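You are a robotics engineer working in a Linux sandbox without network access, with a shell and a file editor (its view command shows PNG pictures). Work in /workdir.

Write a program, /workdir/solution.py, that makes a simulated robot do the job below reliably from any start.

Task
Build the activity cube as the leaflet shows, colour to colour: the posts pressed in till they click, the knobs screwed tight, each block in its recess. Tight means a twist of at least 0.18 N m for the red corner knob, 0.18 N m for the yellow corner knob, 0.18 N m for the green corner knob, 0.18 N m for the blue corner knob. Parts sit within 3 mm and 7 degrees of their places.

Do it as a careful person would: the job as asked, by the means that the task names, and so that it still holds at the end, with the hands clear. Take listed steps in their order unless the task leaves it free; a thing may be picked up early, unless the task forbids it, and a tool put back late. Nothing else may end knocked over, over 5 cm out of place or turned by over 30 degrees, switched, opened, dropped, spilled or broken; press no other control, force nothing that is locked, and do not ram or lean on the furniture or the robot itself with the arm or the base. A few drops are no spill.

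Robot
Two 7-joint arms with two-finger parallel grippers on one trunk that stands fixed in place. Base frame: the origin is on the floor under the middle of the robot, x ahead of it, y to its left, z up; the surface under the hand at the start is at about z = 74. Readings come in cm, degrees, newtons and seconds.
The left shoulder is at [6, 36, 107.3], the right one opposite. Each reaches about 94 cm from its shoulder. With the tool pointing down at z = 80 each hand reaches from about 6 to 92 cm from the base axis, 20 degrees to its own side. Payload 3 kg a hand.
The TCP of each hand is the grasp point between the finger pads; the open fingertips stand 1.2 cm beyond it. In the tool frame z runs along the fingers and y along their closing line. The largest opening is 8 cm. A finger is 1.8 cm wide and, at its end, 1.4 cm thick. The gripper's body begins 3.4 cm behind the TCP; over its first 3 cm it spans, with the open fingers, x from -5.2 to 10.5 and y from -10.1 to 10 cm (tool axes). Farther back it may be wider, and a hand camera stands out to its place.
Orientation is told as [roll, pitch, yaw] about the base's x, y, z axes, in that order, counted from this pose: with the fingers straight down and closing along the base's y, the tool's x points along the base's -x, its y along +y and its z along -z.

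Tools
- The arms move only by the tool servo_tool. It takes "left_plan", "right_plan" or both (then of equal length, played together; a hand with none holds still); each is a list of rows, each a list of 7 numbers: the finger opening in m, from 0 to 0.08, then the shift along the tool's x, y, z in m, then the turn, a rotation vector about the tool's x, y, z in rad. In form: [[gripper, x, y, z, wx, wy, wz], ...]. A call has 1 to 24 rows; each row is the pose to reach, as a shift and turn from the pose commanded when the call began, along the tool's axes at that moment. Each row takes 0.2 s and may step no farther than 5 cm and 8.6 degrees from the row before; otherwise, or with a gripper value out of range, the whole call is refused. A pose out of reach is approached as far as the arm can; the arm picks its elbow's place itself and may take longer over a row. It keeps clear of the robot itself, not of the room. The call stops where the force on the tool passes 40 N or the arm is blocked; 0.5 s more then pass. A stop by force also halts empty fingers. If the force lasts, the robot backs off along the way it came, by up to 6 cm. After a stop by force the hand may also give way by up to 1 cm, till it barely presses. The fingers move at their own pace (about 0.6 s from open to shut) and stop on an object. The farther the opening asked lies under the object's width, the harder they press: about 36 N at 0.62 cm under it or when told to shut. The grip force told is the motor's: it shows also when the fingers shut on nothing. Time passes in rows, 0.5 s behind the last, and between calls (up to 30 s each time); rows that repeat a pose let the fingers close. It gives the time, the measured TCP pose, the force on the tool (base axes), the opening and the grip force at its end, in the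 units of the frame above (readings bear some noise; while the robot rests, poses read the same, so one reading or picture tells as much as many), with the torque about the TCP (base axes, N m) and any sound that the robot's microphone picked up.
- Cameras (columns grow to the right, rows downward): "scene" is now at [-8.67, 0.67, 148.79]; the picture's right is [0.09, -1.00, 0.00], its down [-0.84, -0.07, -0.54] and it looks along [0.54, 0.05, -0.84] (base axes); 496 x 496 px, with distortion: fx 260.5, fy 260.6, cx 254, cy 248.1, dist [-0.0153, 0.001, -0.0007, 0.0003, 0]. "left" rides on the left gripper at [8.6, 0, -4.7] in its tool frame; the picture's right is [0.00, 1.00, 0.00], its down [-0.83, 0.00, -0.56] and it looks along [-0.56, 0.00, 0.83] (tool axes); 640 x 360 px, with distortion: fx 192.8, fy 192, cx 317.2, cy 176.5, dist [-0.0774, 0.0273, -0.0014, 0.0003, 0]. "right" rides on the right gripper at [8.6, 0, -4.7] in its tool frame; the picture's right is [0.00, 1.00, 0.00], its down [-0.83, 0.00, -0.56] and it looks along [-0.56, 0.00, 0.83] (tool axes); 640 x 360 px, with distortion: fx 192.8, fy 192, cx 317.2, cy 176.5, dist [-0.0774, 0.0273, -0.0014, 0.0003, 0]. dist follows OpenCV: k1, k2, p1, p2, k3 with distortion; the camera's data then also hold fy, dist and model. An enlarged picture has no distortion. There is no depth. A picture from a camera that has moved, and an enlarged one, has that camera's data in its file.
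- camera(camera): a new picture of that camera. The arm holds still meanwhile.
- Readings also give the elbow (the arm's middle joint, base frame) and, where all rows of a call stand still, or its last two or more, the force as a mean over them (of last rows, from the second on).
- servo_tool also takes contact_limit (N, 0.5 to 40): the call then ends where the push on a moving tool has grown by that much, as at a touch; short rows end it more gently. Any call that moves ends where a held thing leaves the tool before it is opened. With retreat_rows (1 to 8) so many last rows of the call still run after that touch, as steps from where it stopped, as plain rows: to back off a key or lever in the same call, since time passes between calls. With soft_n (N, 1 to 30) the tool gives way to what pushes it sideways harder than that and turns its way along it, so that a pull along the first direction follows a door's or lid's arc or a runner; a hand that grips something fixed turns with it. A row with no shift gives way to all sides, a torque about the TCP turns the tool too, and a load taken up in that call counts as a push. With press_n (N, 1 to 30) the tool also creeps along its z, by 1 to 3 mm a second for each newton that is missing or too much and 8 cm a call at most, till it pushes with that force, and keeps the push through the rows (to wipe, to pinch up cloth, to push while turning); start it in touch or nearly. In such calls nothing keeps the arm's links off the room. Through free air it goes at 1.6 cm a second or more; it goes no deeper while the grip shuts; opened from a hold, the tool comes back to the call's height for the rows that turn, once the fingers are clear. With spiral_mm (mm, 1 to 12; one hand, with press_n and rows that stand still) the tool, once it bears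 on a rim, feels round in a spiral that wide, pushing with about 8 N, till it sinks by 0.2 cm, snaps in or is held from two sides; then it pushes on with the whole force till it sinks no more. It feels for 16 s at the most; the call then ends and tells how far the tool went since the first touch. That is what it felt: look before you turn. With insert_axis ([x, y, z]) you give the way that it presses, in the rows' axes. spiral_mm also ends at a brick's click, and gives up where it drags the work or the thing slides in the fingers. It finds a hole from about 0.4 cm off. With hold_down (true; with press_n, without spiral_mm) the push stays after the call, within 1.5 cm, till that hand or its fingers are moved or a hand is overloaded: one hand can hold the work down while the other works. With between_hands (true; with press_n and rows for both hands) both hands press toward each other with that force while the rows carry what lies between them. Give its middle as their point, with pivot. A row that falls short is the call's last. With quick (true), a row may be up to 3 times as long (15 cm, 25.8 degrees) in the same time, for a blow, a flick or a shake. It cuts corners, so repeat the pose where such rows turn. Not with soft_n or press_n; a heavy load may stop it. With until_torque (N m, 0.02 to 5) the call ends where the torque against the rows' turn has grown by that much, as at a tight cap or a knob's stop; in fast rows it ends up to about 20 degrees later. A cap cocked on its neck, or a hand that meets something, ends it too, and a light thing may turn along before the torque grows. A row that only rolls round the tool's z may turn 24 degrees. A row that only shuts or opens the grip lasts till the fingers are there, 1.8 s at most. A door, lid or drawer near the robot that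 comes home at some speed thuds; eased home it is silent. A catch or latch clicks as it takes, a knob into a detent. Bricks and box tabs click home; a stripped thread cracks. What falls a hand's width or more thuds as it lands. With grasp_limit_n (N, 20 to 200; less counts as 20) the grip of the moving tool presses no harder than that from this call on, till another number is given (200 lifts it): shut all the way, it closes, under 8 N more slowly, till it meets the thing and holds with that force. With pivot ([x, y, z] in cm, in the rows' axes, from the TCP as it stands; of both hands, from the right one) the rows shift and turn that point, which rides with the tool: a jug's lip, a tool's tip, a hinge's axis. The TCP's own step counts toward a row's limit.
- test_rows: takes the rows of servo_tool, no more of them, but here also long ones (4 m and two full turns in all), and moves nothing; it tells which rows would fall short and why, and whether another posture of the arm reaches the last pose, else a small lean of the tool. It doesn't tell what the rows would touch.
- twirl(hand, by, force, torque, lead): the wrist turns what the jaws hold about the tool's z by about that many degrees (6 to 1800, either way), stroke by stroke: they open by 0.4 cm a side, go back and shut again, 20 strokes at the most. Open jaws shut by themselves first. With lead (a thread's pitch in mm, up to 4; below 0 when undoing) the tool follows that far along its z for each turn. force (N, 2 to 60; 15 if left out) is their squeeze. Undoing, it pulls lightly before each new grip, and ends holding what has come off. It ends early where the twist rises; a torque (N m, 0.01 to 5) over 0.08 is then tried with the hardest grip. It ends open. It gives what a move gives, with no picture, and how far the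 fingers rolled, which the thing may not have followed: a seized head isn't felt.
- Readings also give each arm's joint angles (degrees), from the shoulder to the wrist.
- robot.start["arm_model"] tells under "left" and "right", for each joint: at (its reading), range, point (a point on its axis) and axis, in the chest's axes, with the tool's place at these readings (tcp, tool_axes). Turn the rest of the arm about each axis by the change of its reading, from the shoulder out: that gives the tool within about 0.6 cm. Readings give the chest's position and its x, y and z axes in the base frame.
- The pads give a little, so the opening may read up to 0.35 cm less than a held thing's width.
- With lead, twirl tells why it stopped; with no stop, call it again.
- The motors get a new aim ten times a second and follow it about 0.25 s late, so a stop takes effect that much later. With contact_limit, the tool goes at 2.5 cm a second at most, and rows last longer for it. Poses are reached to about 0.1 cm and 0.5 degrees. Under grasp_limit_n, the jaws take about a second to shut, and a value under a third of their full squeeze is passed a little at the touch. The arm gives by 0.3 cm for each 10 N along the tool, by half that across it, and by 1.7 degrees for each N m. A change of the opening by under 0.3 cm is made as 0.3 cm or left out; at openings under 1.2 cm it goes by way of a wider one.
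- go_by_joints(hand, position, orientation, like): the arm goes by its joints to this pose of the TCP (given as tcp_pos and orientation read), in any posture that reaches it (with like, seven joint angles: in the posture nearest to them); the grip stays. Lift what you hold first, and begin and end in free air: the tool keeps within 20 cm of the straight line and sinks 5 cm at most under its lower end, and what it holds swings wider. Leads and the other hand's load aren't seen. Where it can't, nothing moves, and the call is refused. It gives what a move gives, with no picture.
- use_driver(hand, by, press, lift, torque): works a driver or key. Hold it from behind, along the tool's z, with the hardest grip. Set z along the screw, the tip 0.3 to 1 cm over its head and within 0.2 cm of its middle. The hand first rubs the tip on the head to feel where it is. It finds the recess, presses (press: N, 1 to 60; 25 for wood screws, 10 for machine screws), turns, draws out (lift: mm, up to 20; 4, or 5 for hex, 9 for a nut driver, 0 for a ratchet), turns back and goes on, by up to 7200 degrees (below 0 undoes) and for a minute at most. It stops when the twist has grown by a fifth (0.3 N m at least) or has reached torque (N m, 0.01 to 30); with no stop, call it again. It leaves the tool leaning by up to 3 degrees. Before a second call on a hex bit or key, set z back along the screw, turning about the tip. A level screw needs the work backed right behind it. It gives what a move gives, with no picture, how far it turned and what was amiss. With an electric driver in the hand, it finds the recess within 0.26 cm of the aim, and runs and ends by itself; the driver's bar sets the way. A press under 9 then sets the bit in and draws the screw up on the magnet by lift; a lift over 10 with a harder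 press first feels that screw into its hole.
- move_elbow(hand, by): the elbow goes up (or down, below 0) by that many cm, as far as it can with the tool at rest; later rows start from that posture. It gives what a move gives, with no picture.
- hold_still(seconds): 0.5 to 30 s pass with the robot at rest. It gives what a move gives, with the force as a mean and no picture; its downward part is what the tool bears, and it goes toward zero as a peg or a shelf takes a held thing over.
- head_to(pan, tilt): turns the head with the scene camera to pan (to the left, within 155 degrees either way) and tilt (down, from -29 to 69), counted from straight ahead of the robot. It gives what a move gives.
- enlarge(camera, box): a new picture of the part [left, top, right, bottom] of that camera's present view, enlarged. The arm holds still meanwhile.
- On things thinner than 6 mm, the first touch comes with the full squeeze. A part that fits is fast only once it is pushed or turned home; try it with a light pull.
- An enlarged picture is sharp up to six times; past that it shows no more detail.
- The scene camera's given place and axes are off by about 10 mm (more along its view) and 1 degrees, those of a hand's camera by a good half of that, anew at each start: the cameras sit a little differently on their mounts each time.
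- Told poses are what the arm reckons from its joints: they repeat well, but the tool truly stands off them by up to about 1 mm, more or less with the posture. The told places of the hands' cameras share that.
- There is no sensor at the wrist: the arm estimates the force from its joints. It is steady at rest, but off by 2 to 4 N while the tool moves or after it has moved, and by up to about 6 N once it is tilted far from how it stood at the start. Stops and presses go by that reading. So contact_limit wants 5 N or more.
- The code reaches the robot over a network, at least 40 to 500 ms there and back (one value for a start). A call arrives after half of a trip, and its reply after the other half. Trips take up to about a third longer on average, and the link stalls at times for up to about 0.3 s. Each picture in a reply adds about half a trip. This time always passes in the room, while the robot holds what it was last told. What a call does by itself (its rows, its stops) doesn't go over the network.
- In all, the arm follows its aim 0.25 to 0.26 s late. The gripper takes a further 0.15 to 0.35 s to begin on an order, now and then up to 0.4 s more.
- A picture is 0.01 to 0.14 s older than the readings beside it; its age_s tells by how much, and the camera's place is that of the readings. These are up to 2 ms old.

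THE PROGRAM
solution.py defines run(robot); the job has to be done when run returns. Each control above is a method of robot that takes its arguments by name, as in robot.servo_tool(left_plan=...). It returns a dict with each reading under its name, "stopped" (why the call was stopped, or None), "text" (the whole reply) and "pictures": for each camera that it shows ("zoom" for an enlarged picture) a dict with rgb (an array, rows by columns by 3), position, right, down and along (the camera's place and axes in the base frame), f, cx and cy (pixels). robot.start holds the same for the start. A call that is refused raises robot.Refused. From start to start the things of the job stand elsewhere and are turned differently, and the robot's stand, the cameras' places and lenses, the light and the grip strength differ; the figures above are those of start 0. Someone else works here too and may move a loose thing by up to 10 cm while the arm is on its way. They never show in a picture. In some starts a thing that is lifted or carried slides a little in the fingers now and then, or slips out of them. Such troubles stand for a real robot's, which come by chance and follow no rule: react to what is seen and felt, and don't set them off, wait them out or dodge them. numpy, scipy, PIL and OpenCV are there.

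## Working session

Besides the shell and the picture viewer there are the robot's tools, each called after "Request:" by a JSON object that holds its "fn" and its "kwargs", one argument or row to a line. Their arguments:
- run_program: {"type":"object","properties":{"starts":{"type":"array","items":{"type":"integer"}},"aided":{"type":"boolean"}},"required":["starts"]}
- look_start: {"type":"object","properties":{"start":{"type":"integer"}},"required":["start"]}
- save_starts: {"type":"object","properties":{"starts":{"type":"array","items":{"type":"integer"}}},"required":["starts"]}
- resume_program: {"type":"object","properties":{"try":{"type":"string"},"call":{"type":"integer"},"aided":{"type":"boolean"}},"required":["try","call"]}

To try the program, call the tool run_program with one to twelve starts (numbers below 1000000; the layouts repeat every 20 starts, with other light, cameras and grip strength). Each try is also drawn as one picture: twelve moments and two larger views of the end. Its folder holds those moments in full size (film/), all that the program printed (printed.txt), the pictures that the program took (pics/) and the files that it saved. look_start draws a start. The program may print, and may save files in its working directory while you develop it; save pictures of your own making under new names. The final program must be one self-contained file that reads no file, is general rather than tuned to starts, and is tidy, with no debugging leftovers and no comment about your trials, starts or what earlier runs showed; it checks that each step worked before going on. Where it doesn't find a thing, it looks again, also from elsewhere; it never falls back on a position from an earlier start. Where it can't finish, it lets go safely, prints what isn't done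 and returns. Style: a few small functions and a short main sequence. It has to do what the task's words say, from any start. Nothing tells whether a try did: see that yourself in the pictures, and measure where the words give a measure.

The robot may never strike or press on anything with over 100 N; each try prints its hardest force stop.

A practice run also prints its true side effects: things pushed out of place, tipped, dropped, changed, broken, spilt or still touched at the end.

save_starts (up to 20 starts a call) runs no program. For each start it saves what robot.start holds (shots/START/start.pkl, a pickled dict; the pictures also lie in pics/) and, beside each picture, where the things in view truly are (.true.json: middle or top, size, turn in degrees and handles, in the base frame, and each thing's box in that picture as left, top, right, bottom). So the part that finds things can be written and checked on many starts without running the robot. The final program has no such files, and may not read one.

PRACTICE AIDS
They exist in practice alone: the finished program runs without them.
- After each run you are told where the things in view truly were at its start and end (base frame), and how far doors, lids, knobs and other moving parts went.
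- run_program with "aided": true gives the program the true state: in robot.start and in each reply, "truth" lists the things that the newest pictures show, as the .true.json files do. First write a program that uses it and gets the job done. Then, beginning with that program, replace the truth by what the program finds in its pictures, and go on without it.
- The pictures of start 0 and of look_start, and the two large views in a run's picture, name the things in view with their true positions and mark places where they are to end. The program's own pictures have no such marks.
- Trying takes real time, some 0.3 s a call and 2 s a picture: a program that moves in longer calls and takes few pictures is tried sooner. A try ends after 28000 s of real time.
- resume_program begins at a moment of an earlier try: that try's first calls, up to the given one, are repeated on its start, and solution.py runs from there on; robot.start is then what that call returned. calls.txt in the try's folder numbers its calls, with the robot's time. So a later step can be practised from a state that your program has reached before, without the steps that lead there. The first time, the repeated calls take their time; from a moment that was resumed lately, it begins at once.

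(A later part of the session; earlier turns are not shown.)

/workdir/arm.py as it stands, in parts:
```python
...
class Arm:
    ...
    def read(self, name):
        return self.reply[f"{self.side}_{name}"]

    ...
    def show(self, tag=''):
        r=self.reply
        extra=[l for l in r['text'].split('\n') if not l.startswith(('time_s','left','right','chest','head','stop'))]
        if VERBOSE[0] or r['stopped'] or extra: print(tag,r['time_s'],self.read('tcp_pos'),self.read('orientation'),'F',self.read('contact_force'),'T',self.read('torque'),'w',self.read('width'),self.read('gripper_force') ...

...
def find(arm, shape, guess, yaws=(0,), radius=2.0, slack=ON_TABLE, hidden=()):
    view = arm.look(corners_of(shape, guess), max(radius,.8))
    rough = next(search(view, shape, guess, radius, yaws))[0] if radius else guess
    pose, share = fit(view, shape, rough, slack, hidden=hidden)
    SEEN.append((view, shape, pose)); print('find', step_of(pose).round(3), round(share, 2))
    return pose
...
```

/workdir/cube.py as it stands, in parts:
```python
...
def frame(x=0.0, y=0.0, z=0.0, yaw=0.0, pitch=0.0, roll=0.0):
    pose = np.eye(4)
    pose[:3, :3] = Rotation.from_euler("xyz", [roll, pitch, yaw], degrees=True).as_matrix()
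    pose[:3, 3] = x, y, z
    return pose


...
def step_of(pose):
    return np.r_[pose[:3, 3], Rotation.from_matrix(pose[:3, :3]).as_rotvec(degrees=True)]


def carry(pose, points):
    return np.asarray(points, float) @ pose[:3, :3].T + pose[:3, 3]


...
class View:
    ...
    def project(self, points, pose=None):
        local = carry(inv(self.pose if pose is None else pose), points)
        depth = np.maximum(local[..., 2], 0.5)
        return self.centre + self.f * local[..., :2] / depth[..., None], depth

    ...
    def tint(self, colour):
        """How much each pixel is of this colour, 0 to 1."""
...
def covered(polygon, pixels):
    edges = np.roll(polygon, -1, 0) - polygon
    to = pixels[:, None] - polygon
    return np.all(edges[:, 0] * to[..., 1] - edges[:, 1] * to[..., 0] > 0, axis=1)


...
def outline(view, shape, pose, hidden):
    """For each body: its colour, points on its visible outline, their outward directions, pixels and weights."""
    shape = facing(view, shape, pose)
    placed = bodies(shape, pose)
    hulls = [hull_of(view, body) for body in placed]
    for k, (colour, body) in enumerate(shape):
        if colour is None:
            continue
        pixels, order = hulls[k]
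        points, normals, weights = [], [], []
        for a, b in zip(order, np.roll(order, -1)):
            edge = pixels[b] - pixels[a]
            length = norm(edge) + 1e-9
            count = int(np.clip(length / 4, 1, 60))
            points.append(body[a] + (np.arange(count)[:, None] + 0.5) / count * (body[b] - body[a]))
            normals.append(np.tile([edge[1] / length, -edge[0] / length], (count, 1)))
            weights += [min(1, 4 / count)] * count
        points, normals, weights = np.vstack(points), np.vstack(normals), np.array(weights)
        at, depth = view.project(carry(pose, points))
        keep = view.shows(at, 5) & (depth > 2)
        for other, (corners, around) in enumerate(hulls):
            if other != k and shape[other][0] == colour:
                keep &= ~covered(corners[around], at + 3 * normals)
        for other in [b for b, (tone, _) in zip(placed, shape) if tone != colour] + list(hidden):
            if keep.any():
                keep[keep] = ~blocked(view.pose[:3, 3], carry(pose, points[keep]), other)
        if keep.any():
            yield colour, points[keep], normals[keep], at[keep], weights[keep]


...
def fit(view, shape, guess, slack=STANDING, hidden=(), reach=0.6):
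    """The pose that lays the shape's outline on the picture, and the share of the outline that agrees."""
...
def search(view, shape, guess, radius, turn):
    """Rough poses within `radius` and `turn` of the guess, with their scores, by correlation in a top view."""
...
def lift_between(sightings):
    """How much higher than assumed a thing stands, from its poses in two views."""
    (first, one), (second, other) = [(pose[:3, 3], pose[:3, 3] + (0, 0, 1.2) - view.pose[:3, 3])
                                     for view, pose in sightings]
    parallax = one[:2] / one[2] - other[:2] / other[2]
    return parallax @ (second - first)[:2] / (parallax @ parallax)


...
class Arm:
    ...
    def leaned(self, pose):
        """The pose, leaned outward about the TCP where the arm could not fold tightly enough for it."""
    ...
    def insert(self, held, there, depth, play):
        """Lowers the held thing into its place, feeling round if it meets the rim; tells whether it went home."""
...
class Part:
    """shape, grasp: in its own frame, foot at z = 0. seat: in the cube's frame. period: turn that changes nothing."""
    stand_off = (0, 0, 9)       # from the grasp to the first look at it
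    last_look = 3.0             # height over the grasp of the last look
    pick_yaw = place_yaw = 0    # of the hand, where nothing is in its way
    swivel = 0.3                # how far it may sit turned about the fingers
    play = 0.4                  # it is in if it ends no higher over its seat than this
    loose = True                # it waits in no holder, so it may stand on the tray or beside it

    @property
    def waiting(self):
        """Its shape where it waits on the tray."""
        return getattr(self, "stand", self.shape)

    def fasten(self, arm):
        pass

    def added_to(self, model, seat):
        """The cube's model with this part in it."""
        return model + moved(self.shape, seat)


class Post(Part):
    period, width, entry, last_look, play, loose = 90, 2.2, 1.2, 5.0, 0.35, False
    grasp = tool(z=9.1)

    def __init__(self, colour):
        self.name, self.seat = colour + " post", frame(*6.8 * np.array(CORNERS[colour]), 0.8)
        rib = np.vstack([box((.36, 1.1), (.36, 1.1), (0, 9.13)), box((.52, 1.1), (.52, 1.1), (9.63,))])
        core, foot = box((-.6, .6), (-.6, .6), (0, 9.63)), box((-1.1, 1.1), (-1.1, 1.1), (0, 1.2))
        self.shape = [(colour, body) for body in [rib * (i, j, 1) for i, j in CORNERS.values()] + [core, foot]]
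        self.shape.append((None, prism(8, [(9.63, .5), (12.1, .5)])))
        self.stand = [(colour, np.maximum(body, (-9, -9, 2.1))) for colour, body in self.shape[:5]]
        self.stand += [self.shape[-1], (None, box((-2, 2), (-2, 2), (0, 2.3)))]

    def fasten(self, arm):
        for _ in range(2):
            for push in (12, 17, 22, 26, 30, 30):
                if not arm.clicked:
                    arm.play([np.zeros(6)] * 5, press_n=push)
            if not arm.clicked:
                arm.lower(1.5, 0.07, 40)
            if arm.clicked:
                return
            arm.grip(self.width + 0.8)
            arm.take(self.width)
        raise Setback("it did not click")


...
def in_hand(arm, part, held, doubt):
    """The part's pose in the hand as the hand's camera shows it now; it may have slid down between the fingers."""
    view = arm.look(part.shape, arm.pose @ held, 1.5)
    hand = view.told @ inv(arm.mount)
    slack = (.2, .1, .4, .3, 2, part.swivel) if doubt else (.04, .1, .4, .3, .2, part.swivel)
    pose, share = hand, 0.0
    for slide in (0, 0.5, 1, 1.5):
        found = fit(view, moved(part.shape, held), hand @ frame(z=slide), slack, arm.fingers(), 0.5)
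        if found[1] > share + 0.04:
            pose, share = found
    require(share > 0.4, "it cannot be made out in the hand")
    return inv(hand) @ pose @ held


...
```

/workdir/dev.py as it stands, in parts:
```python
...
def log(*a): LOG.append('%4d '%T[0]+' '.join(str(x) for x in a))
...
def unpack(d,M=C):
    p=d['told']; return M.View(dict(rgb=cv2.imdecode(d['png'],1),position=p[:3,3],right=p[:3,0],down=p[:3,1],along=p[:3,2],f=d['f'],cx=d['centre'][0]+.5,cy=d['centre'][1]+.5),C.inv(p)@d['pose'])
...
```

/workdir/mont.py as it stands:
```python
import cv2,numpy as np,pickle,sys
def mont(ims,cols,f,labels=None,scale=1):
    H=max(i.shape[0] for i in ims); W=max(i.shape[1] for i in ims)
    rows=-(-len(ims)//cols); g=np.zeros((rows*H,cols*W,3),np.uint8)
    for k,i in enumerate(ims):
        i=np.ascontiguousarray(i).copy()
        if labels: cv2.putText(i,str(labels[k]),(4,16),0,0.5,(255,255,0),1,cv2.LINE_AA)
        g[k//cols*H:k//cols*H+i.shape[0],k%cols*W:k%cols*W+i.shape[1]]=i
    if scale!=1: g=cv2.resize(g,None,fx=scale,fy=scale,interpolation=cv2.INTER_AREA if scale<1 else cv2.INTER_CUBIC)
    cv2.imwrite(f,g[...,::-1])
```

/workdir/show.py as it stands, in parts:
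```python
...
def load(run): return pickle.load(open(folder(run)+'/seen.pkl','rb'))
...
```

View /workdir/my/a.png

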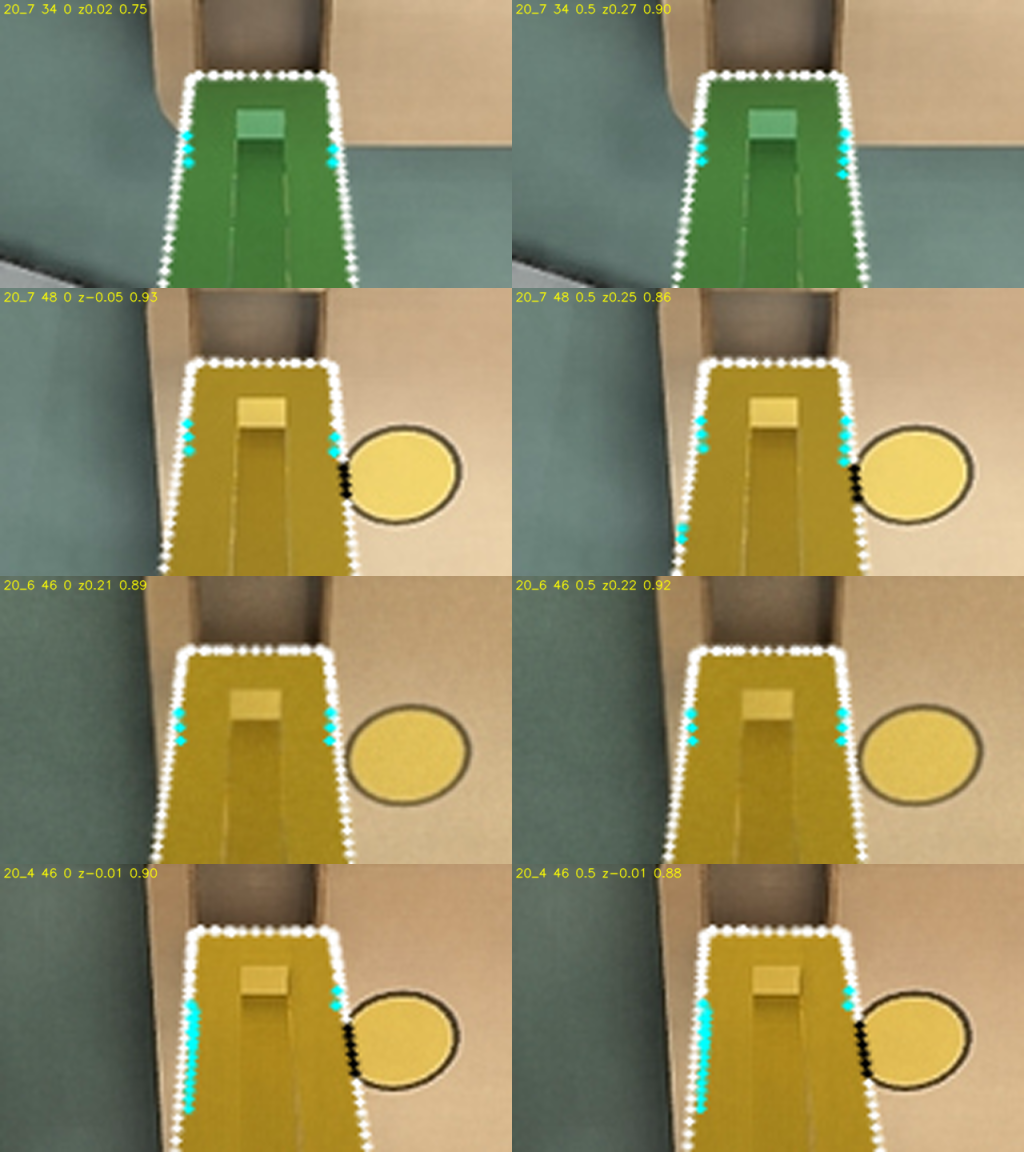

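```bash
cd /workdir; python - <<'E'
import sys; sys.path.insert(0,'/workdir')
import numpy as np, cube as C, dev, show, cv2
from mont import mont
ims=[];L=[]
zs=np.arange(0.05,5,.15); prof=[]
for run,i in (('20_7',34),('20_7',22),('20_6',22),('20_4',22),('20_0',22),('20_0',34),('20_4',58),('20_7',60)):
    e=show.load(run)[i]; v=dev.unpack(e['view']); hand=e['guess']
    # rectify the face toward the camera (tool x=+1.1), post frame z up from foot
    Y,Z=np.meshgrid(np.arange(-1.6,1.6,.01),np.arange(4,-.6,-.01))
    pts=np.stack([np.full_like(Y,1.1),Y,9.1-Z],-1)
    px=v.project(C.carry(hand,pts))[0]
    im=cv2.remap(v.rgb,px[...,0].astype('f'),px[...,1].astype('f'),cv2.INTER_CUBIC).clip(0,255).astype('u1')
    t=cv2.remap(v.tint(e['part'].split()[0]),px[...,0].astype('f'),px[...,1].astype('f'),cv2.INTER_CUBIC)
    w=[(t[r]>.5*np.median(t[r,70:110])).sum()*.01 for r in ((4-zs[zs<4])*100).astype(int)]
    prof.append(w); ims.append(im); L.append(f'{run} {i}')
print(np.c_[zs[zs<4],np.array(prof).T])
cv2.imwrite('my/a.png',np.vstack([np.hstack(ims[:4]),np.hstack(ims[4:])])[...,::-1])
E
```

```text
[[0.05 1.56 2.   1.89 2.09 1.34 1.74 2.09 2.11]
 [0.2  1.9  2.12 2.11 2.16 1.88 1.96 2.19 2.21]
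 [0.35 2.02 2.12 2.12 2.16 2.08 2.03 2.22 2.22]
 [0.5  2.06 2.13 2.11 2.15 2.08 2.04 2.21 2.22]
 [0.65 2.07 2.14 2.11 2.16 2.1  2.04 2.21 2.22]
 [0.8  2.07 2.14 2.12 2.16 2.1  2.05 2.21 2.22]
 [0.95 2.08 2.13 2.12 2.15 2.1  2.06 2.22 2.22]
 [1.1  2.08 2.12 2.11 2.15 2.09 2.07 2.22 2.22]
 [1.25 2.08 2.12 2.12 2.16 2.09 2.07 2.21 2.21]
 [1.4  2.07 2.14 2.13 2.17 2.1  2.09 2.21 2.21]
 [1.55 2.09 2.13 2.15 2.18 2.1  2.08 2.21 2.22]
 [1.7  2.11 2.13 2.16 2.21 2.09 2.08 2.21 2.22]
 [1.85 2.16 2.13 2.18 2.21 2.1  2.08 2.21 2.21]
 [2.   2.17 2.14 2.23 2.2  2.1  2.11 2.21 2.31]
 [2.15 2.2  2.17 2.24 2.2  2.11 2.21 2.21 2.49]
 [2.3  2.24 2.2  2.23 2.23 2.14 2.21 2.26 2.57]
 [2.45 2.24 2.23 2.22 2.25 2.18 2.24 2.37 2.67]
 [2.6  2.25 2.24 2.22 2.25 2.21 2.31 2.44 2.78]
 [2.75 2.23 2.24 2.22 2.25 2.24 2.31 2.49 2.78]
 [2.9  2.24 2.22 2.23 2.25 2.24 2.3  2.55 2.78]
 [3.05 2.23 2.22 2.21 2.24 2.23 2.3  2.57 2.78]
 [3.2  2.23 2.23 2.22 2.25 2.23 2.3  2.6  2.78]
 [3.35 2.24 2.23 2.22 2.25 2.21 2.29 2.6  2.78]
 [3.5  2.24 2.22 2.21 2.24 2.23 2.29 2.58 2.78]
 [3.65 2.23 2.21 2.21 2.25 2.22 2.29 2.56 2.73]
 [3.8  2.23 2.22 2.21 2.23 2.23 2.29 2.48 2.56]
 [3.95 2.23 2.22 2.21 2.25 2.22 2.29 2.38 2.21]]
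```

View /workdir/my/a.png

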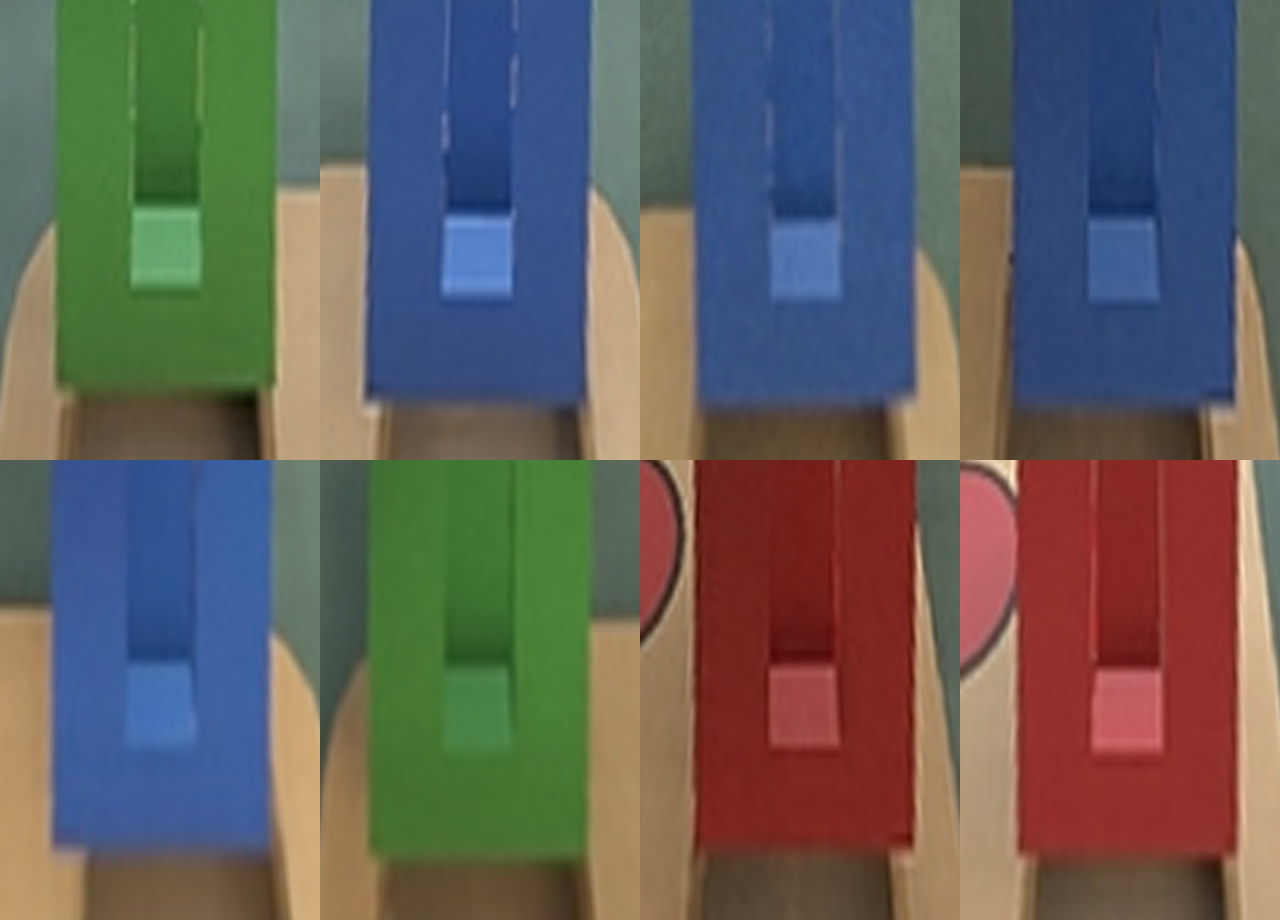

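```bash
cd /workdir; python - <<'E'
s=open('cube.py').read()
def rep(a,b,n=1):
    global s
    assert s.count(a)==n,(a,s.count(a))
    s=s.replace(a,b)
rep("keep &= ~covered(corners[around], at + 3 * normals)","keep &= ~covered(corners[around], at + 3 * normals) & ~covered(corners[around], at + 0.4 * normals)")
rep("if doubt else (.04, .1, .4, .3, .2, part.swivel)","if doubt else (0, .1, .4, .3, 0, part.swivel)")
open('cube.py','w').write(s)
E
python - <<'E'
import sys; sys.path.insert(0,'/workdir')
import numpy as np, cube as C, dev, show, time
P={p.name:p for p in C.PARTS}
for run in '20_0 20_3 20_6 20_7'.split():
    S=show.load(run); out=[]
    for i,e in enumerate(S):
        if e['who']=='in_hand' and ('post' in e['part'] or 'panel' in e['part'] or 'lid' in e['part']):
            v=dev.unpack(e['view']); part=P[e['part']]; hand=e['guess']; R=[]
            for slack in ((0,.1,.4,.3,0,part.swivel),(.2,.1,.4,.3,2,part.swivel)):
              pose,share=hand,0
              for sl in (0,.5,1,1.5):
                f=C.fit(v,e['shape'],hand@C.frame(z=sl),slack,e['hidden'],.5)
                if f[1]>share+.04: pose,share=f
              R+=[C.step_of(C.inv(hand)@pose),round(share,2)]
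            print(run,i,e['part'],*R)
E
```

```text
20_0 22 blue post [ 0.    0.03 -0.04  0.19  0.   -0.05] 1.0 [ 0.02  0.03 -0.02  0.17 -0.43 -0.02] 1.0
20_0 34 green post [ 0.    0.03 -0.    0.31 -0.    0.  ] 1.0 [ 0.03  0.03 -0.01  0.32 -0.21  0.01] 1.0
20_0 46 yellow post [ 0.    0.02 -0.03  0.    0.   -0.02] 0.96 [ 0.03  0.03 -0.02  0.06 -0.32  0.02] 0.96
20_0 58 red post [ 0.    0.04 -0.01  0.08 -0.    0.04] 0.9 [ 0.05  0.03 -0.02 -0.01 -0.39 -0.02] 0.93
20_0 70 pink panel [ 0.    0.06  0.55  0.08 -0.   -0.32] 0.88 [ 0.13  0.   -0.05 -0.02 -0.02 -0.09] 0.94
20_0 84 teal panel [ 0.    0.03  0.11 -0.03  0.    0.04] 0.71 [ 0.07  0.02  0.06  0.02  0.29 -0.03] 0.83
20_0 96 purple panel [ 0.    0.03  0.17 -0.01 -0.    0.09] 0.71 [0.06 0.02 0.08 0.04 0.58 0.  ] 0.86
20_0 108 orange panel [ 0.    0.01  0.16 -0.05  0.   -0.1 ] 0.97 [ 0.05  0.    0.13  0.01  0.11 -0.14] 0.96
20_0 120 lid [-0.   -0.2   0.02  0.02  0.    0.33] 0.92 [ 0.01 -0.2   0.03 -0.01  0.12  0.29] 0.92
20_3 23 blue post [ 0.   -0.05  1.28 -0.04 -0.   -0.05] 1.0 [ 0.05 -0.05  1.27 -0.03 -0.38 -0.08] 1.0
20_3 25 blue post [ 0.    0.03  0.45  0.28 -0.   -0.03] 1.0 [-0.    0.01  0.49  0.21 -0.57 -0.04] 1.0
20_3 27 blue post [-0.   -0.12  0.08  0.34  0.    0.06] 0.72 [-0.42  0.02  0.24  1.2   2.62 -0.04] 0.98
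20_3 29 blue post [ 0.    0.06  0.44  0.85 -0.   -0.03] 0.7 [-0.39  0.1   0.27  1.17  2.89 -0.05] 1.0
20_6 22 blue post [ 0.   -0.04 -0.01 -0.52 -0.    0.07] 1.0 [ 0.06 -0.04 -0.05 -0.57  0.07  0.08] 1.0
20_6 34 green post [ 0.   -0.03 -0.06 -0.64  0.    0.01] 1.0 [ 0.1  -0.05 -0.08 -0.78 -0.63 -0.  ] 1.0
20_6 46 yellow post [ 0.   -0.05 -0.04 -0.07  0.    0.02] 1.0 [ 0.02 -0.04  0.19 -0.03 -1.05 -0.02] 0.96
20_6 58 red post [-0.   -0.02  0.14  0.03  0.    0.01] 0.84 [-0.   -0.04  0.18 -0.04 -0.71 -0.01] 0.94
20_6 60 red post [ 0.    0.   -0.01  0.02 -0.    0.07] 0.95 [ 0.01  0.   -0.    0.02 -0.08  0.07] 0.94
20_6 72 pink panel [-0.   -0.04  0.1  -0.09 -0.    0.09] 0.96 [ 0.06 -0.04  0.01 -0.08 -0.25  0.08] 0.96
20_6 84 teal panel [-0.   -0.04  0.06 -0.14  0.    0.08] 0.98 [ 0.04 -0.04  0.06 -0.15 -0.13  0.1 ] 0.98
20_6 96 purple panel [ 0.   -0.04  0.12 -0.14  0.    0.07] 0.77 [ 0.03 -0.04  0.06 -0.13 -0.15  0.08] 0.91
20_6 116 orange panel [ 0.   -0.04  0.13 -0.08  0.    0.12] 0.91 [ 0.07 -0.03 -0.09 -0.06 -0.07  0.06] 0.91
20_6 128 lid [-0.   -0.11  0.    0.12 -0.   -0.17] 0.92 [-0.03 -0.12  0.02  0.2   0.12 -0.04] 0.93
20_7 22 blue post [-0.    0.07 -0.05  0.74  0.   -0.02] 0.98 [ 0.02  0.06  0.23  0.68 -1.28 -0.05] 0.95
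20_7 34 green post [-0.    0.07 -0.12  0.14  0.    0.01] 0.76 [-0.01  0.07  0.24  0.1  -1.34  0.04] 0.96
20_7 36 green post [ 0.    0.   -0.01 -0.02 -0.   -0.02] 0.95 [-0.01  0.01  0.01  0.01 -0.14 -0.04] 0.96
20_7 48 yellow post [-0.    0.07 -0.06 -0.    0.    0.03] 0.97 [ 0.01  0.07  0.23 -0.   -1.23  0.04] 0.95
20_7 60 red post [ 0.    0.07 -0.07  0.02 -0.    0.02] 0.76 [ 0.    0.07  0.24  0.02 -1.29  0.02] 0.95
20_7 62 red post [ 0.    0.02 -0.04  0.08  0.   -0.  ] 0.67 [-0.03  0.    0.02 -0.02 -1.12 -0.06] 0.95
20_7 74 pink panel [ 0.    0.07  0.01 -0.02  0.    0.08] 0.94 [-0.06  0.07  0.02 -0.01  0.02  0.05] 0.95
20_7 86 teal panel [-0.    0.07  0.02 -0.07  0.    0.03] 0.81 [-0.07  0.07  0.07 -0.06 -0.24  0.04] 0.94
20_7 98 purple panel [ 0.    0.08  0.03 -0.09 -0.    0.03] 0.96 [-0.02  0.08  0.07 -0.09 -0.25  0.02] 0.98
20_7 110 orange panel [ 0.    0.07  0.04 -0.06  0.    0.01] 0.95 [-0.05  0.07  0.04 -0.05  0.17  0.02] 0.95
20_7 122 lid [ 0.    0.09  0.02  0.04 -0.   -0.11] 0.9 [-0.04  0.09  0.03  0.06  0.11 -0.08] 0.9
```

```bash
cd /workdir; python - <<'E'
import sys; sys.path.insert(0,'/workdir')
import numpy as np, cube as C, dev, show, time
P={p.name:p for p in C.PARTS}
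for run in '20_0 20_6 20_7'.split():
    S=show.load(run); out=[]
    for i,e in enumerate(S):
        if e['who']=='in_hand' and ('post' in e['part'] or 'panel' in e['part']):
            v=dev.unpack(e['view']); part=P[e['part']]; hand=e['guess']; R=[]
            for slack in ((.04,.1,.4,.3,0,part.swivel),(.02,.1,.4,.3,0,part.swivel)):
              pose,share=hand,0
              for sl in (0,.5,1,1.5):
                f=C.fit(v,e['shape'],hand@C.frame(z=sl),slack,e['hidden'],.5)
                if f[1]>share+.04: pose,share=f
              R+=[C.step_of(C.inv(hand)@pose)[:4],round(share,2)]
            print(run,i,e['part'],*R)
E
```

```text
20_0 22 blue post [-0.05  0.03  0.    0.19] 1.0 [-0.03  0.03 -0.02  0.19] 1.0
20_0 34 green post [-0.01  0.03  0.    0.34] 1.0 [-0.    0.03  0.    0.35] 1.0
20_0 46 yellow post [-0.02  0.03 -0.01  0.07] 0.96 [-0.01  0.03 -0.02  0.06] 0.96
20_0 58 red post [-0.02  0.04  0.    0.08] 0.93 [-0.01  0.04 -0.    0.06] 0.92
20_0 70 pink panel [0.07 0.02 0.13 0.01] 0.94 [0.01 0.06 0.5  0.08] 0.88
20_0 84 teal panel [0.07 0.03 0.1  0.03] 0.83 [ 0.01  0.03  0.11 -0.02] 0.7
20_0 96 purple panel [0.05 0.02 0.15 0.03] 0.85 [ 0.01  0.03  0.16 -0.  ] 0.71
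20_0 108 orange panel [ 0.05  0.    0.15 -0.  ] 0.97 [ 0.02  0.    0.16 -0.03] 0.98
20_6 22 blue post [ 0.05 -0.04 -0.04 -0.58] 1.0 [ 0.02 -0.05 -0.02 -0.62] 1.0
20_6 34 green post [-0.01 -0.03 -0.05 -0.65] 1.0 [-0.   -0.04 -0.06 -0.72] 1.0
20_6 46 yellow post [-0.11 -0.07  0.21 -0.21] 0.92 [ 0.01 -0.04 -0.05  0.01] 1.0
20_6 58 red post [-0.09 -0.03  0.19 -0.03] 0.93 [-0.04 -0.06  0.15 -0.21] 0.92
20_6 60 red post [-0.01 -0.   -0.    0.02] 0.94 [-0.   -0.   -0.    0.01] 0.94
20_6 72 pink panel [ 0.01 -0.04  0.09 -0.09] 0.96 [ 0.01 -0.04  0.09 -0.09] 0.96
20_6 84 teal panel [ 0.02 -0.04  0.05 -0.15] 0.98 [ 0.01 -0.04  0.05 -0.15] 0.98
20_6 96 purple panel [ 0.01 -0.04  0.1  -0.14] 0.77 [ 0.   -0.04  0.11 -0.14] 0.77
20_6 116 orange panel [ 0.02 -0.04  0.06 -0.07] 0.91 [ 0.01 -0.04  0.08 -0.06] 0.93
20_7 22 blue post [-0.01  0.07 -0.05  0.77] 0.96 [-0.    0.08 -0.05  0.78] 0.98
20_7 34 green post [-0.    0.07 -0.11  0.09] 0.78 [-0.    0.07 -0.11  0.09] 0.74
20_7 36 green post [-0.03  0.01  0.01 -0.01] 0.95 [-0.01  0.01 -0.   -0.01] 0.96
20_7 48 yellow post [-0.    0.06 -0.06 -0.05] 0.94 [-0.    0.07 -0.06 -0.  ] 0.97
20_7 60 red post [-0.14  0.05  0.25 -0.11] 0.86 [-0.    0.08 -0.07  0.07] 0.79
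20_7 62 red post [-0.06  0.    0.   -0.01] 0.64 [-0.01  0.   -0.02 -0.02] 0.68
20_7 74 pink panel [-0.05  0.07  0.02 -0.01] 0.95 [-0.01  0.07  0.01 -0.01] 0.95
20_7 86 teal panel [-0.06  0.07  0.04 -0.07] 0.93 [-0.01  0.07  0.02 -0.07] 0.81
20_7 98 purple panel [-0.03  0.08  0.04 -0.08] 0.97 [-0.01  0.08  0.03 -0.08] 0.97
20_7 110 orange panel [-0.03  0.07  0.05 -0.06] 0.95 [-0.01  0.07  0.04 -0.06] 0.95
```

```bash
cd /workdir; python - <<'E'
s=open('cube.py').read()
def rep(a,b,n=1):
    global s
    assert s.count(a)==n,(a,s.count(a))
    s=s.replace(a,b)
rep("if doubt else (0, .1, .4, .3, 0, part.swivel)","if doubt else (part.drift, .1, .4, .3, 0, part.swivel)")
rep("    swivel = 0.3                # how far it may sit turned about the fingers\n","    drift, swivel = 0.04, 0.3   # how far it may sit shifted across the fingers, and turned about them\n")
rep("    period, width, entry, last_look, play, loose = 90, 2.2, 1.2, 5.0, 0.35, False\n","    period, width, entry, play, loose = 90, 2.2, 1.2, 0.35, False\n    last_look, drift = 5.0, 0\n")
open('cube.py','w').write(s)
E
python -m pyflakes cube.py 2>&1 | head; python -c "import cube,dev"; cat solution.py
cat > lg.sh <<'E'
#!/bin/bash
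# compact summary of a run folder
for d in "$@"; do echo "## $d $(tail -1 $d/log.txt | cut -c1-5)s"; python - "$d" <<'P'
import sys,re
L=open(sys.argv[1]+'/log.txt').read().split('\n'); part=''; out=[]; roll=0
for l in L:
    m=re.match(r' *(\d+) =  (.*) call (\d+)',l)
    if m: part=m.group(2); continue
    t=l[:4].strip()
    if ' !! ' in l: out.append(f'{t} {part}: {l[8:130]}')
    elif ' held ' in l:
        v=[float(x) for x in re.search(r'\[(.*)\]',l).group(1).split()]
        if abs(v[2])>.2 or 'True' in l: out.append(f'{t} {part} held {v}')
    elif ' insert ' in l and 'False' in l: out.append(l[:120])
    elif 'astray' in l and ' = ' in l: out.append(l[:120])
    elif 'spiral_mm' in l: out.append(f'{t} {part} spiral {l[l.rfind("[")-1:] if "went" in l else ""}')
    elif "'press_n': 8}" in l: out.append(f'{t} {part} press')
    elif 'snap' in l: out.append('snap '+(re.search(r"\{'(.*?)\}",l) or [0,'?'])[1][-2:])
    elif ' twirl ' in l:
        roll+=float(re.search(r'rolled: ([-0-9.]+)',l).group(1))
        if 'twist' in l: out.append(f'tight {roll:.0f}'); roll=0
    elif re.match(r' *\d+ ! ',l): out.append(f'{t} {part}: '+l[l.find(' w ')+1:][:150])
    elif 'lift' in l and 'panel' not in part and 'post' not in part and abs(float(l.split()[-1]))>.2: out.append(f'{t} {part} {l[5:].strip()}')
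    elif 'likeliest' in l and ('None' in l or 'Arm' in l): out.append(f'{t} {part} {l[5:].strip()}')
print('; '.join(out))
P
done
E
chmod +x lg.sh
```

```text
python3.13: No module named pyflakes
import sys; sys.path.insert(0,'/workdir')
from dev import run
```

Request:
{"fn": "run_program", "kwargs": {
  "starts": [20,21,23]
}}

```text
start 20: the program ran to its end; ended at 1548 s after 552 calls; force stops 0; side effects: none; picture: runs/023_start20/film.png
truly, at the start (base frame, cm): cube base middle [44.6, 6.8, 75.0], turned -90.0 degrees; orange sun panel middle [46.9, -17.8, 78.6], turned -90.0 degrees; purple star panel middle [34.5, -17.8, 78.6], turned -90.0 degrees; teal raindrop panel middle [53.1, -17.8, 78.6], turned -90.0 degrees; pink heart panel middle [40.7, -17.8, 78.6], turned -90.0 degrees; cube lid middle [47.2, 33.3, 76.4], turned -92.0 degrees; red round block middle [33.2, 30.8, 75.9], turned -92.0 degrees; blue square block middle [33.5, 42.4, 75.9], turned -92.0 degrees; green triangle block middle [33.1, 37.1, 75.9], turned -62.0 degrees; yellow hexagon block middle [33.0, 25.0, 75.9], turned -92.0 degrees; red corner post middle [40.7, -28.3, 80.4], turned -90.0 degrees; red corner knob middle [46.9, -34.1, 75.4], turned -135.0 degrees; yellow corner post middle [53.1, -28.3, 80.4], turned -90.0 degrees; yellow corner knob middle [34.5, -34.1, 75.4], turned -135.0 degrees; green corner post middle [34.5, -28.3, 80.4], turned -90.0 degrees; green corner knob middle [53.1, -34.1, 75.4], turned -135.0 degrees
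truly, at the end (base frame, cm): cube base middle [44.8, 6.5, 75.0], turned -93.0 degrees; orange sun panel middle [38.0, 6.8, 80.2], turned -93.0 degrees; purple star panel middle [44.4, -0.3, 80.2], turned 177.0 degrees; teal raindrop panel middle [51.6, 6.1, 80.2], turned -93.0 degrees; pink heart panel middle [45.1, 13.3, 80.2], turned 177.0 degrees; cube lid middle [44.7, 6.5, 86.5], turned -94.0 degrees; red round block middle [39.7, 6.8, 86.6], turned -11.0 degrees; blue square block middle [44.3, 1.5, 86.6], turned -94.0 degrees; green triangle block middle [49.1, 6.6, 86.6], turned -64.0 degrees; yellow hexagon block middle [44.9, 11.5, 86.6], turned -93.0 degrees; red corner post middle [38.3, 13.7, 80.9], turned -93.0 degrees; red corner knob middle [38.3, 13.7, 86.9], turned 123.0 degrees; yellow corner post middle [37.6, 0.1, 80.9], turned -93.0 degrees; yellow corner knob middle [37.6, 0.1, 86.9], turned 126.0 degrees; green corner post middle [51.2, -0.6, 80.9], turned -93.0 degrees; green corner knob middle [51.2, -0.6, 86.9], turned 124.0 degrees
954 yellow knob Setback: it is no longer where it was
cpu 35

start 21: the program ran to its end; ended at 1691 s after 561 calls; force stops 0; side effects: none; picture: runs/023_start21/film.png
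truly, at the start (base frame, cm): cube base middle [55.0, 2.1, 75.0], turned -86.0 degrees; orange sun panel middle [56.8, -20.9, 78.6], turned -90.0 degrees; purple star panel middle [44.4, -20.9, 78.6], turned -90.0 degrees; teal raindrop panel middle [63.0, -20.9, 78.6], turned -90.0 degrees; pink heart panel middle [50.6, -20.9, 78.6], turned -90.0 degrees; cube lid middle [57.9, 29.0, 76.4], turned -90.0 degrees; red round block middle [44.0, 26.2, 75.9], turned -90.0 degrees; blue square block middle [44.0, 37.8, 75.9], turned -90.0 degrees; green triangle block middle [43.7, 32.5, 75.9], turned -60.0 degrees; yellow hexagon block middle [43.9, 20.4, 75.9], turned -90.0 degrees; red corner post middle [50.6, -31.4, 80.4], turned -90.0 degrees; red corner knob middle [56.8, -37.2, 75.4], turned -135.0 degrees; yellow corner post middle [63.0, -31.4, 80.4], turned -90.0 degrees; yellow corner knob middle [44.4, -37.2, 75.4], turned -135.0 degrees; green corner post middle [44.4, -31.4, 80.4], turned -90.0 degrees; green corner knob middle [63.0, -37.2, 75.4], turned -135.0 degrees
truly, at the end (base frame, cm): cube base middle [55.2, 2.0, 75.0], turned -86.0 degrees; orange sun panel middle [48.5, 1.5, 80.2], turned -86.0 degrees; purple star panel middle [55.6, -4.8, 80.2], turned -176.0 degrees; teal raindrop panel middle [62.0, 2.4, 80.2], turned -86.0 degrees; pink heart panel middle [54.8, 8.8, 80.2], turned -176.0 degrees; cube lid middle [55.3, 2.0, 86.5], turned -86.0 degrees; red round block middle [50.3, 1.6, 86.6], turned 2.0 degrees; blue square block middle [55.6, -3.0, 86.6], turned -86.0 degrees; green triangle block middle [59.7, 2.7, 86.6], turned -56.0 degrees; yellow hexagon block middle [54.9, 7.1, 86.6], turned -146.0 degrees; red corner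 post middle [47.9, 8.3, 80.9], turned -86.0 degrees; red corner knob middle [47.9, 8.3, 86.9], turned 131.0 degrees; yellow corner post middle [48.9, -5.3, 80.9], turned -86.0 degrees; yellow corner knob middle [48.9, -5.3, 86.9], turned 128.0 degrees; green corner post middle [62.5, -4.3, 80.9], turned -86.0 degrees; green corner knob middle [62.5, -4.3, 86.9], turned 130.0 degrees
cpu 34

start 23: the program ran to its end; ended at 1821 s after 572 calls; force stops 0; side effects: none; picture: runs/023_start23/film.png
truly, at the start (base frame, cm): cube base middle [62.2, 3.9, 75.0], turned -91.0 degrees; orange sun panel middle [64.6, -21.3, 78.6], turned -90.0 degrees; purple star panel middle [52.2, -21.3, 78.6], turned -90.0 degrees; teal raindrop panel middle [70.8, -21.3, 78.6], turned -90.0 degrees; pink heart panel middle [58.4, -21.3, 78.6], turned -90.0 degrees; cube lid middle [64.8, 30.1, 76.4], turned -90.0 degrees; red round block middle [50.8, 27.3, 75.9], turned -90.0 degrees; blue square block middle [50.9, 38.9, 75.9], turned -90.0 degrees; green triangle block middle [50.6, 33.5, 75.9], turned -60.0 degrees; yellow hexagon block middle [50.8, 21.5, 75.9], turned -90.0 degrees; red corner post middle [58.4, -31.8, 80.4], turned -90.0 degrees; red corner knob middle [64.6, -37.6, 75.4], turned -135.0 degrees; yellow corner post middle [70.8, -31.8, 80.4], turned -90.0 degrees; yellow corner knob middle [52.2, -37.6, 75.4], turned -135.0 degrees; green corner post middle [52.2, -31.8, 80.4], turned -90.0 degrees; green corner knob middle [70.8, -37.6, 75.4], turned -135.0 degrees
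truly, at the end (base frame, cm): cube base middle [60.5, 3.9, 75.0], turned -93.0 degrees; orange sun panel middle [53.8, 4.2, 80.2], turned -93.0 degrees; purple star panel middle [60.3, -2.9, 80.2], turned 177.0 degrees; teal raindrop panel middle [67.3, 3.6, 80.2], turned -93.0 degrees; pink heart panel middle [61.0, 10.7, 80.2], turned 177.0 degrees; cube lid middle [60.6, 3.9, 86.5], turned -93.0 degrees; red round block middle [55.6, 4.2, 86.6], turned -8.0 degrees; blue square block middle [60.3, -1.1, 86.6], turned -93.0 degrees; green triangle block middle [65.1, 4.1, 86.6], turned -63.0 degrees; yellow hexagon block middle [60.8, 9.0, 86.6], turned -93.0 degrees; red corner post middle [54.1, 11.0, 80.9], turned -93.0 degrees; red corner knob middle [54.1, 11.0, 86.9], turned 134.0 degrees; yellow corner post middle [53.4, -2.5, 80.9], turned -93.0 degrees; yellow corner knob middle [53.4, -2.5, 86.9], turned 136.0 degrees; green corner post middle [67.0, -3.2, 80.9], turned -93.0 degrees; green corner knob middle [67.0, -3.2, 86.9], turned 110.0 degrees
cpu 34
```

```bash
cd /workdir; ./lg.sh runs/023_start*; grep -E 'twirl|insert.*knob' runs/023_start23/log.txt | cut -c1-230; cat runs/023_start23/printed.txt | head -20
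```

```text
## runs/023_start20 1548 s
## runs/023_start21 1690 s
## runs/023_start23 1820 s
 663 =  insert blue knob True [-0.    0.07  0.72  0.37 -0.2  -0.05]
 726 ! r twirl {'by': 1800, 'lead': 1.25, 'torque': 0.3} [67.81, 10.69, 87.84] [0.0, -0.5, -71.6] F [-0.3, -0.4, -2.7] w 4.13  ['fingers rolled: 970.0', 'strokes: 6']
 789 ! r twirl {'by': 1800, 'lead': 1.25, 'torque': 0.3} [67.82, 10.59, 87.63] [-0.7, 0.0, -72.1] F [1.1, 1.0, -0.2] w 4.1  ['fingers rolled: 900.0', 'strokes: 6']
 869 ! r twirl {'by': 1800, 'lead': 1.25, 'torque': 0.3} [67.8, 10.64, 87.51] [0.2, 0.9, 69.4] F [1.4, 1.8, -4.3] w 4.1  ['fingers rolled: 758.0', 'strokes: 8']
 932 ! r twirl {'by': 1800, 'lead': 1.25, 'torque': 0.3} [68.0, 10.35, 87.46] [-0.5, -0.6, -71.5] F [0.0, 2.4, 0.1] w 4.13  ['fingers rolled: 860.0', 'strokes: 6']
 970 ! r twirl {'by': 1800, 'lead': 1.25, 'torque': 0.3} [67.79, 10.52, 87.52] [0.1, 0.4, 92.0] F [0.5, 1.6, -0.6] w 4.13 the twist at the wrist rose to the torque asked for ['fingers rolled: 210.0', 'strokes: 4']
1014 =  insert green knob True [-0.02 -0.03  0.79  0.29  0.1   0.03]
1077 ! r twirl {'by': 1800, 'lead': 1.25, 'torque': 0.3} [67.16, -3.11, 87.84] [0.2, 0.5, -93.6] F [-0.1, 2.1, 1.1] w 4.1  ['fingers rolled: 990.0', 'strokes: 7']
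1141 ! r twirl {'by': 1800, 'lead': 1.25, 'torque': 0.3} [67.12, -3.17, 87.58] [0.5, 0.4, -94.1] F [-0.5, 3.8, -0.2] w 4.1  ['fingers rolled: 900.0', 'strokes: 6']
1179 ! r twirl {'by': 1800, 'lead': 1.25, 'torque': 0.3} [67.15, -3.19, 87.54] [0.4, -0.3, -54.2] F [0.1, 1.2, -2.5] w 4.02 the twist at the wrist rose to the torque asked for ['fingers rolled: 314.0', 'strokes: 4']
1219 =  insert yellow knob True [ 0.02  0.    0.82 -0.15  0.2  -0.19]
1284 ! r twirl {'by': 1800, 'lead': 1.25, 'torque': 0.3} [53.56, -2.53, 87.78] [-0.6, 0.4, -104.3] F [0.4, 1.5, -0.9] w 4.1  ['fingers rolled: 1000.0', 'strokes: 7']
1349 ! r twirl {'by': 1800, 'lead': 1.25, 'torque': 0.3} [53.43, -2.64, 87.61] [-1.2, 0.5, -104.8] F [1.1, 2.3, -0.8] w 4.06  ['fingers rolled: 900.0', 'strokes: 6']
1398 ! r twirl {'by': 1800, 'lead': 1.25, 'torque': 0.3} [53.44, -2.6, 87.54] [0.7, 1.0, 27.9] F [1.9, 2.3, -0.4] w 4.02 the twist at the wrist rose to the torque asked for ['fingers rolled: 407.0', 'strokes: 5']
1444 =  insert red knob True [-0.07  0.02  0.79  0.14 -0.1  -0.13]
1507 ! r twirl {'by': 1800, 'lead': 1.25, 'torque': 0.3} [54.14, 11.05, 87.73] [0.2, -0.1, -84.0] F [0.0, 1.8, -0.5] w 4.1  ['fingers rolled: 980.0', 'strokes: 6']
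1570 ! r twirl {'by': 1800, 'lead': 1.25, 'torque': 0.3} [54.15, 11.07, 87.38] [-0.2, -0.4, -84.6] F [-0.1, -0.3, 0.2] w 4.1  ['fingers rolled: 900.0', 'strokes: 6']
1620 ! r twirl {'by': 1800, 'lead': 1.25, 'torque': 0.3} [54.04, 11.01, 87.28] [0.0, 0.6, 27.1] F [1.2, 1.5, -0.4] w 4.06 the twist at the wrist rose to the torque asked for ['fingers rolled: 422.0', 'strokes: 5']
cpu 34Traceback (most recent call last):
  File "<stdin>", line 9, in <module>
ValueError: could not convert string to float: '39.53,'
Traceback (most recent call last):
  File "<stdin>", line 9, in <module>
ValueError: could not convert string to float: '54.93,'
Traceback (most recent call last):
  File "<stdin>", line 9, in <module>
ValueError: could not convert string to float: '55.46,'
```

```bash
cd /workdir; grep -h ' held ' runs/023_start2[013]/log.txt | grep -v '=  held' | cut -c1-330; sed -i "s/elif ' held ' in l:/elif '=  held ' in l:/" lg.sh; ./lg.sh runs/023_start*
```

```text
1538 ! l servo {'press_n': 8, 'spiral_mm': 3} [39.53, 6.82, 87.65] [-0.4, 1.2, -3.6] F [-0.2, 1.3, 0.8] w 2.9 stopped in row 5 (left hand): it sank and bears again, or is held from two sides ['the left tool went since the first touch: [-0.09, 0.05, -0.65]']
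1521 ! l servo {'press_n': 8, 'spiral_mm': 3} [54.93, 7.04, 87.73] [0.7, 1.0, -115.9] F [3.1, -1.1, 0.8] w 2.82 stopped in row 5 (left hand): it sank and bears again, or is held from two sides ['the left tool went since the first touch: [0.24, 0.15, -0.78]']
1580 ! l servo {'press_n': 8, 'spiral_mm': 3} [59.43, 1.9, 87.93] [-0.3, 0.3, -26.3] F [1.0, -2.0, 0.3] w 3.05 stopped in row 5 (left hand): it sank and bears again, or is held from two sides ['the left tool went since the first touch: [-0.03, 0.09, -0.63]']
1632 ! l servo {'press_n': 8, 'spiral_mm': 3} [55.59, -2.98, 87.73] [0.0, -0.2, -86.5] F [1.6, -2.3, 0.1] w 2.62 stopped in row 5 (left hand): it sank and bears again, or is held from two sides ['the left tool went since the first touch: [0.06, 0.09, -0.66]']
1808 ! l servo {'press_n': 8, 'spiral_mm': 3} [55.46, 4.19, 87.72] [0.1, -0.1, -3.1] F [0.7, 1.9, 0.7] w 2.89 stopped in row 5 (left hand): it sank and bears again, or is held from two sides ['the left tool went since the first touch: [-0.09, 0.08, -0.64]']
## runs/023_start20 1548 s
snap 17; snap 22; snap 12; snap 17; tight 2435; tight 2344; 954 yellow knob: Setback: it is no longer where it was; tight 2191; tight 2429; 1535 red block press; 1538 red block spiral  [-0.09, 0.05, -0.65]']
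## runs/023_start21 1690 s
snap 17; snap 12; snap 17; snap 17; 502 orange panel held [-0.02, 0.18, -0.28, 0.15, 0.0, -0.03]; tight 2276; tight 2321; tight 2233; tight 2319; 1516 yellow block press; 1521 yellow block spiral  [0.24, 0.15, -0.78]']; 1577 green block press; 1580 green block spiral  [-0.03, 0.09, -0.63]']; 1628 blue block press; 1632 blue block spiral  [0.06, 0.09, -0.66]']
## runs/023_start23 1820 s
snap 22; snap 12; snap 22; snap 12; tight 3698; tight 2204; tight 2307; tight 2302; 1806 red block press; 1808 red block spiral  [-0.09, 0.08, -0.64]']
```

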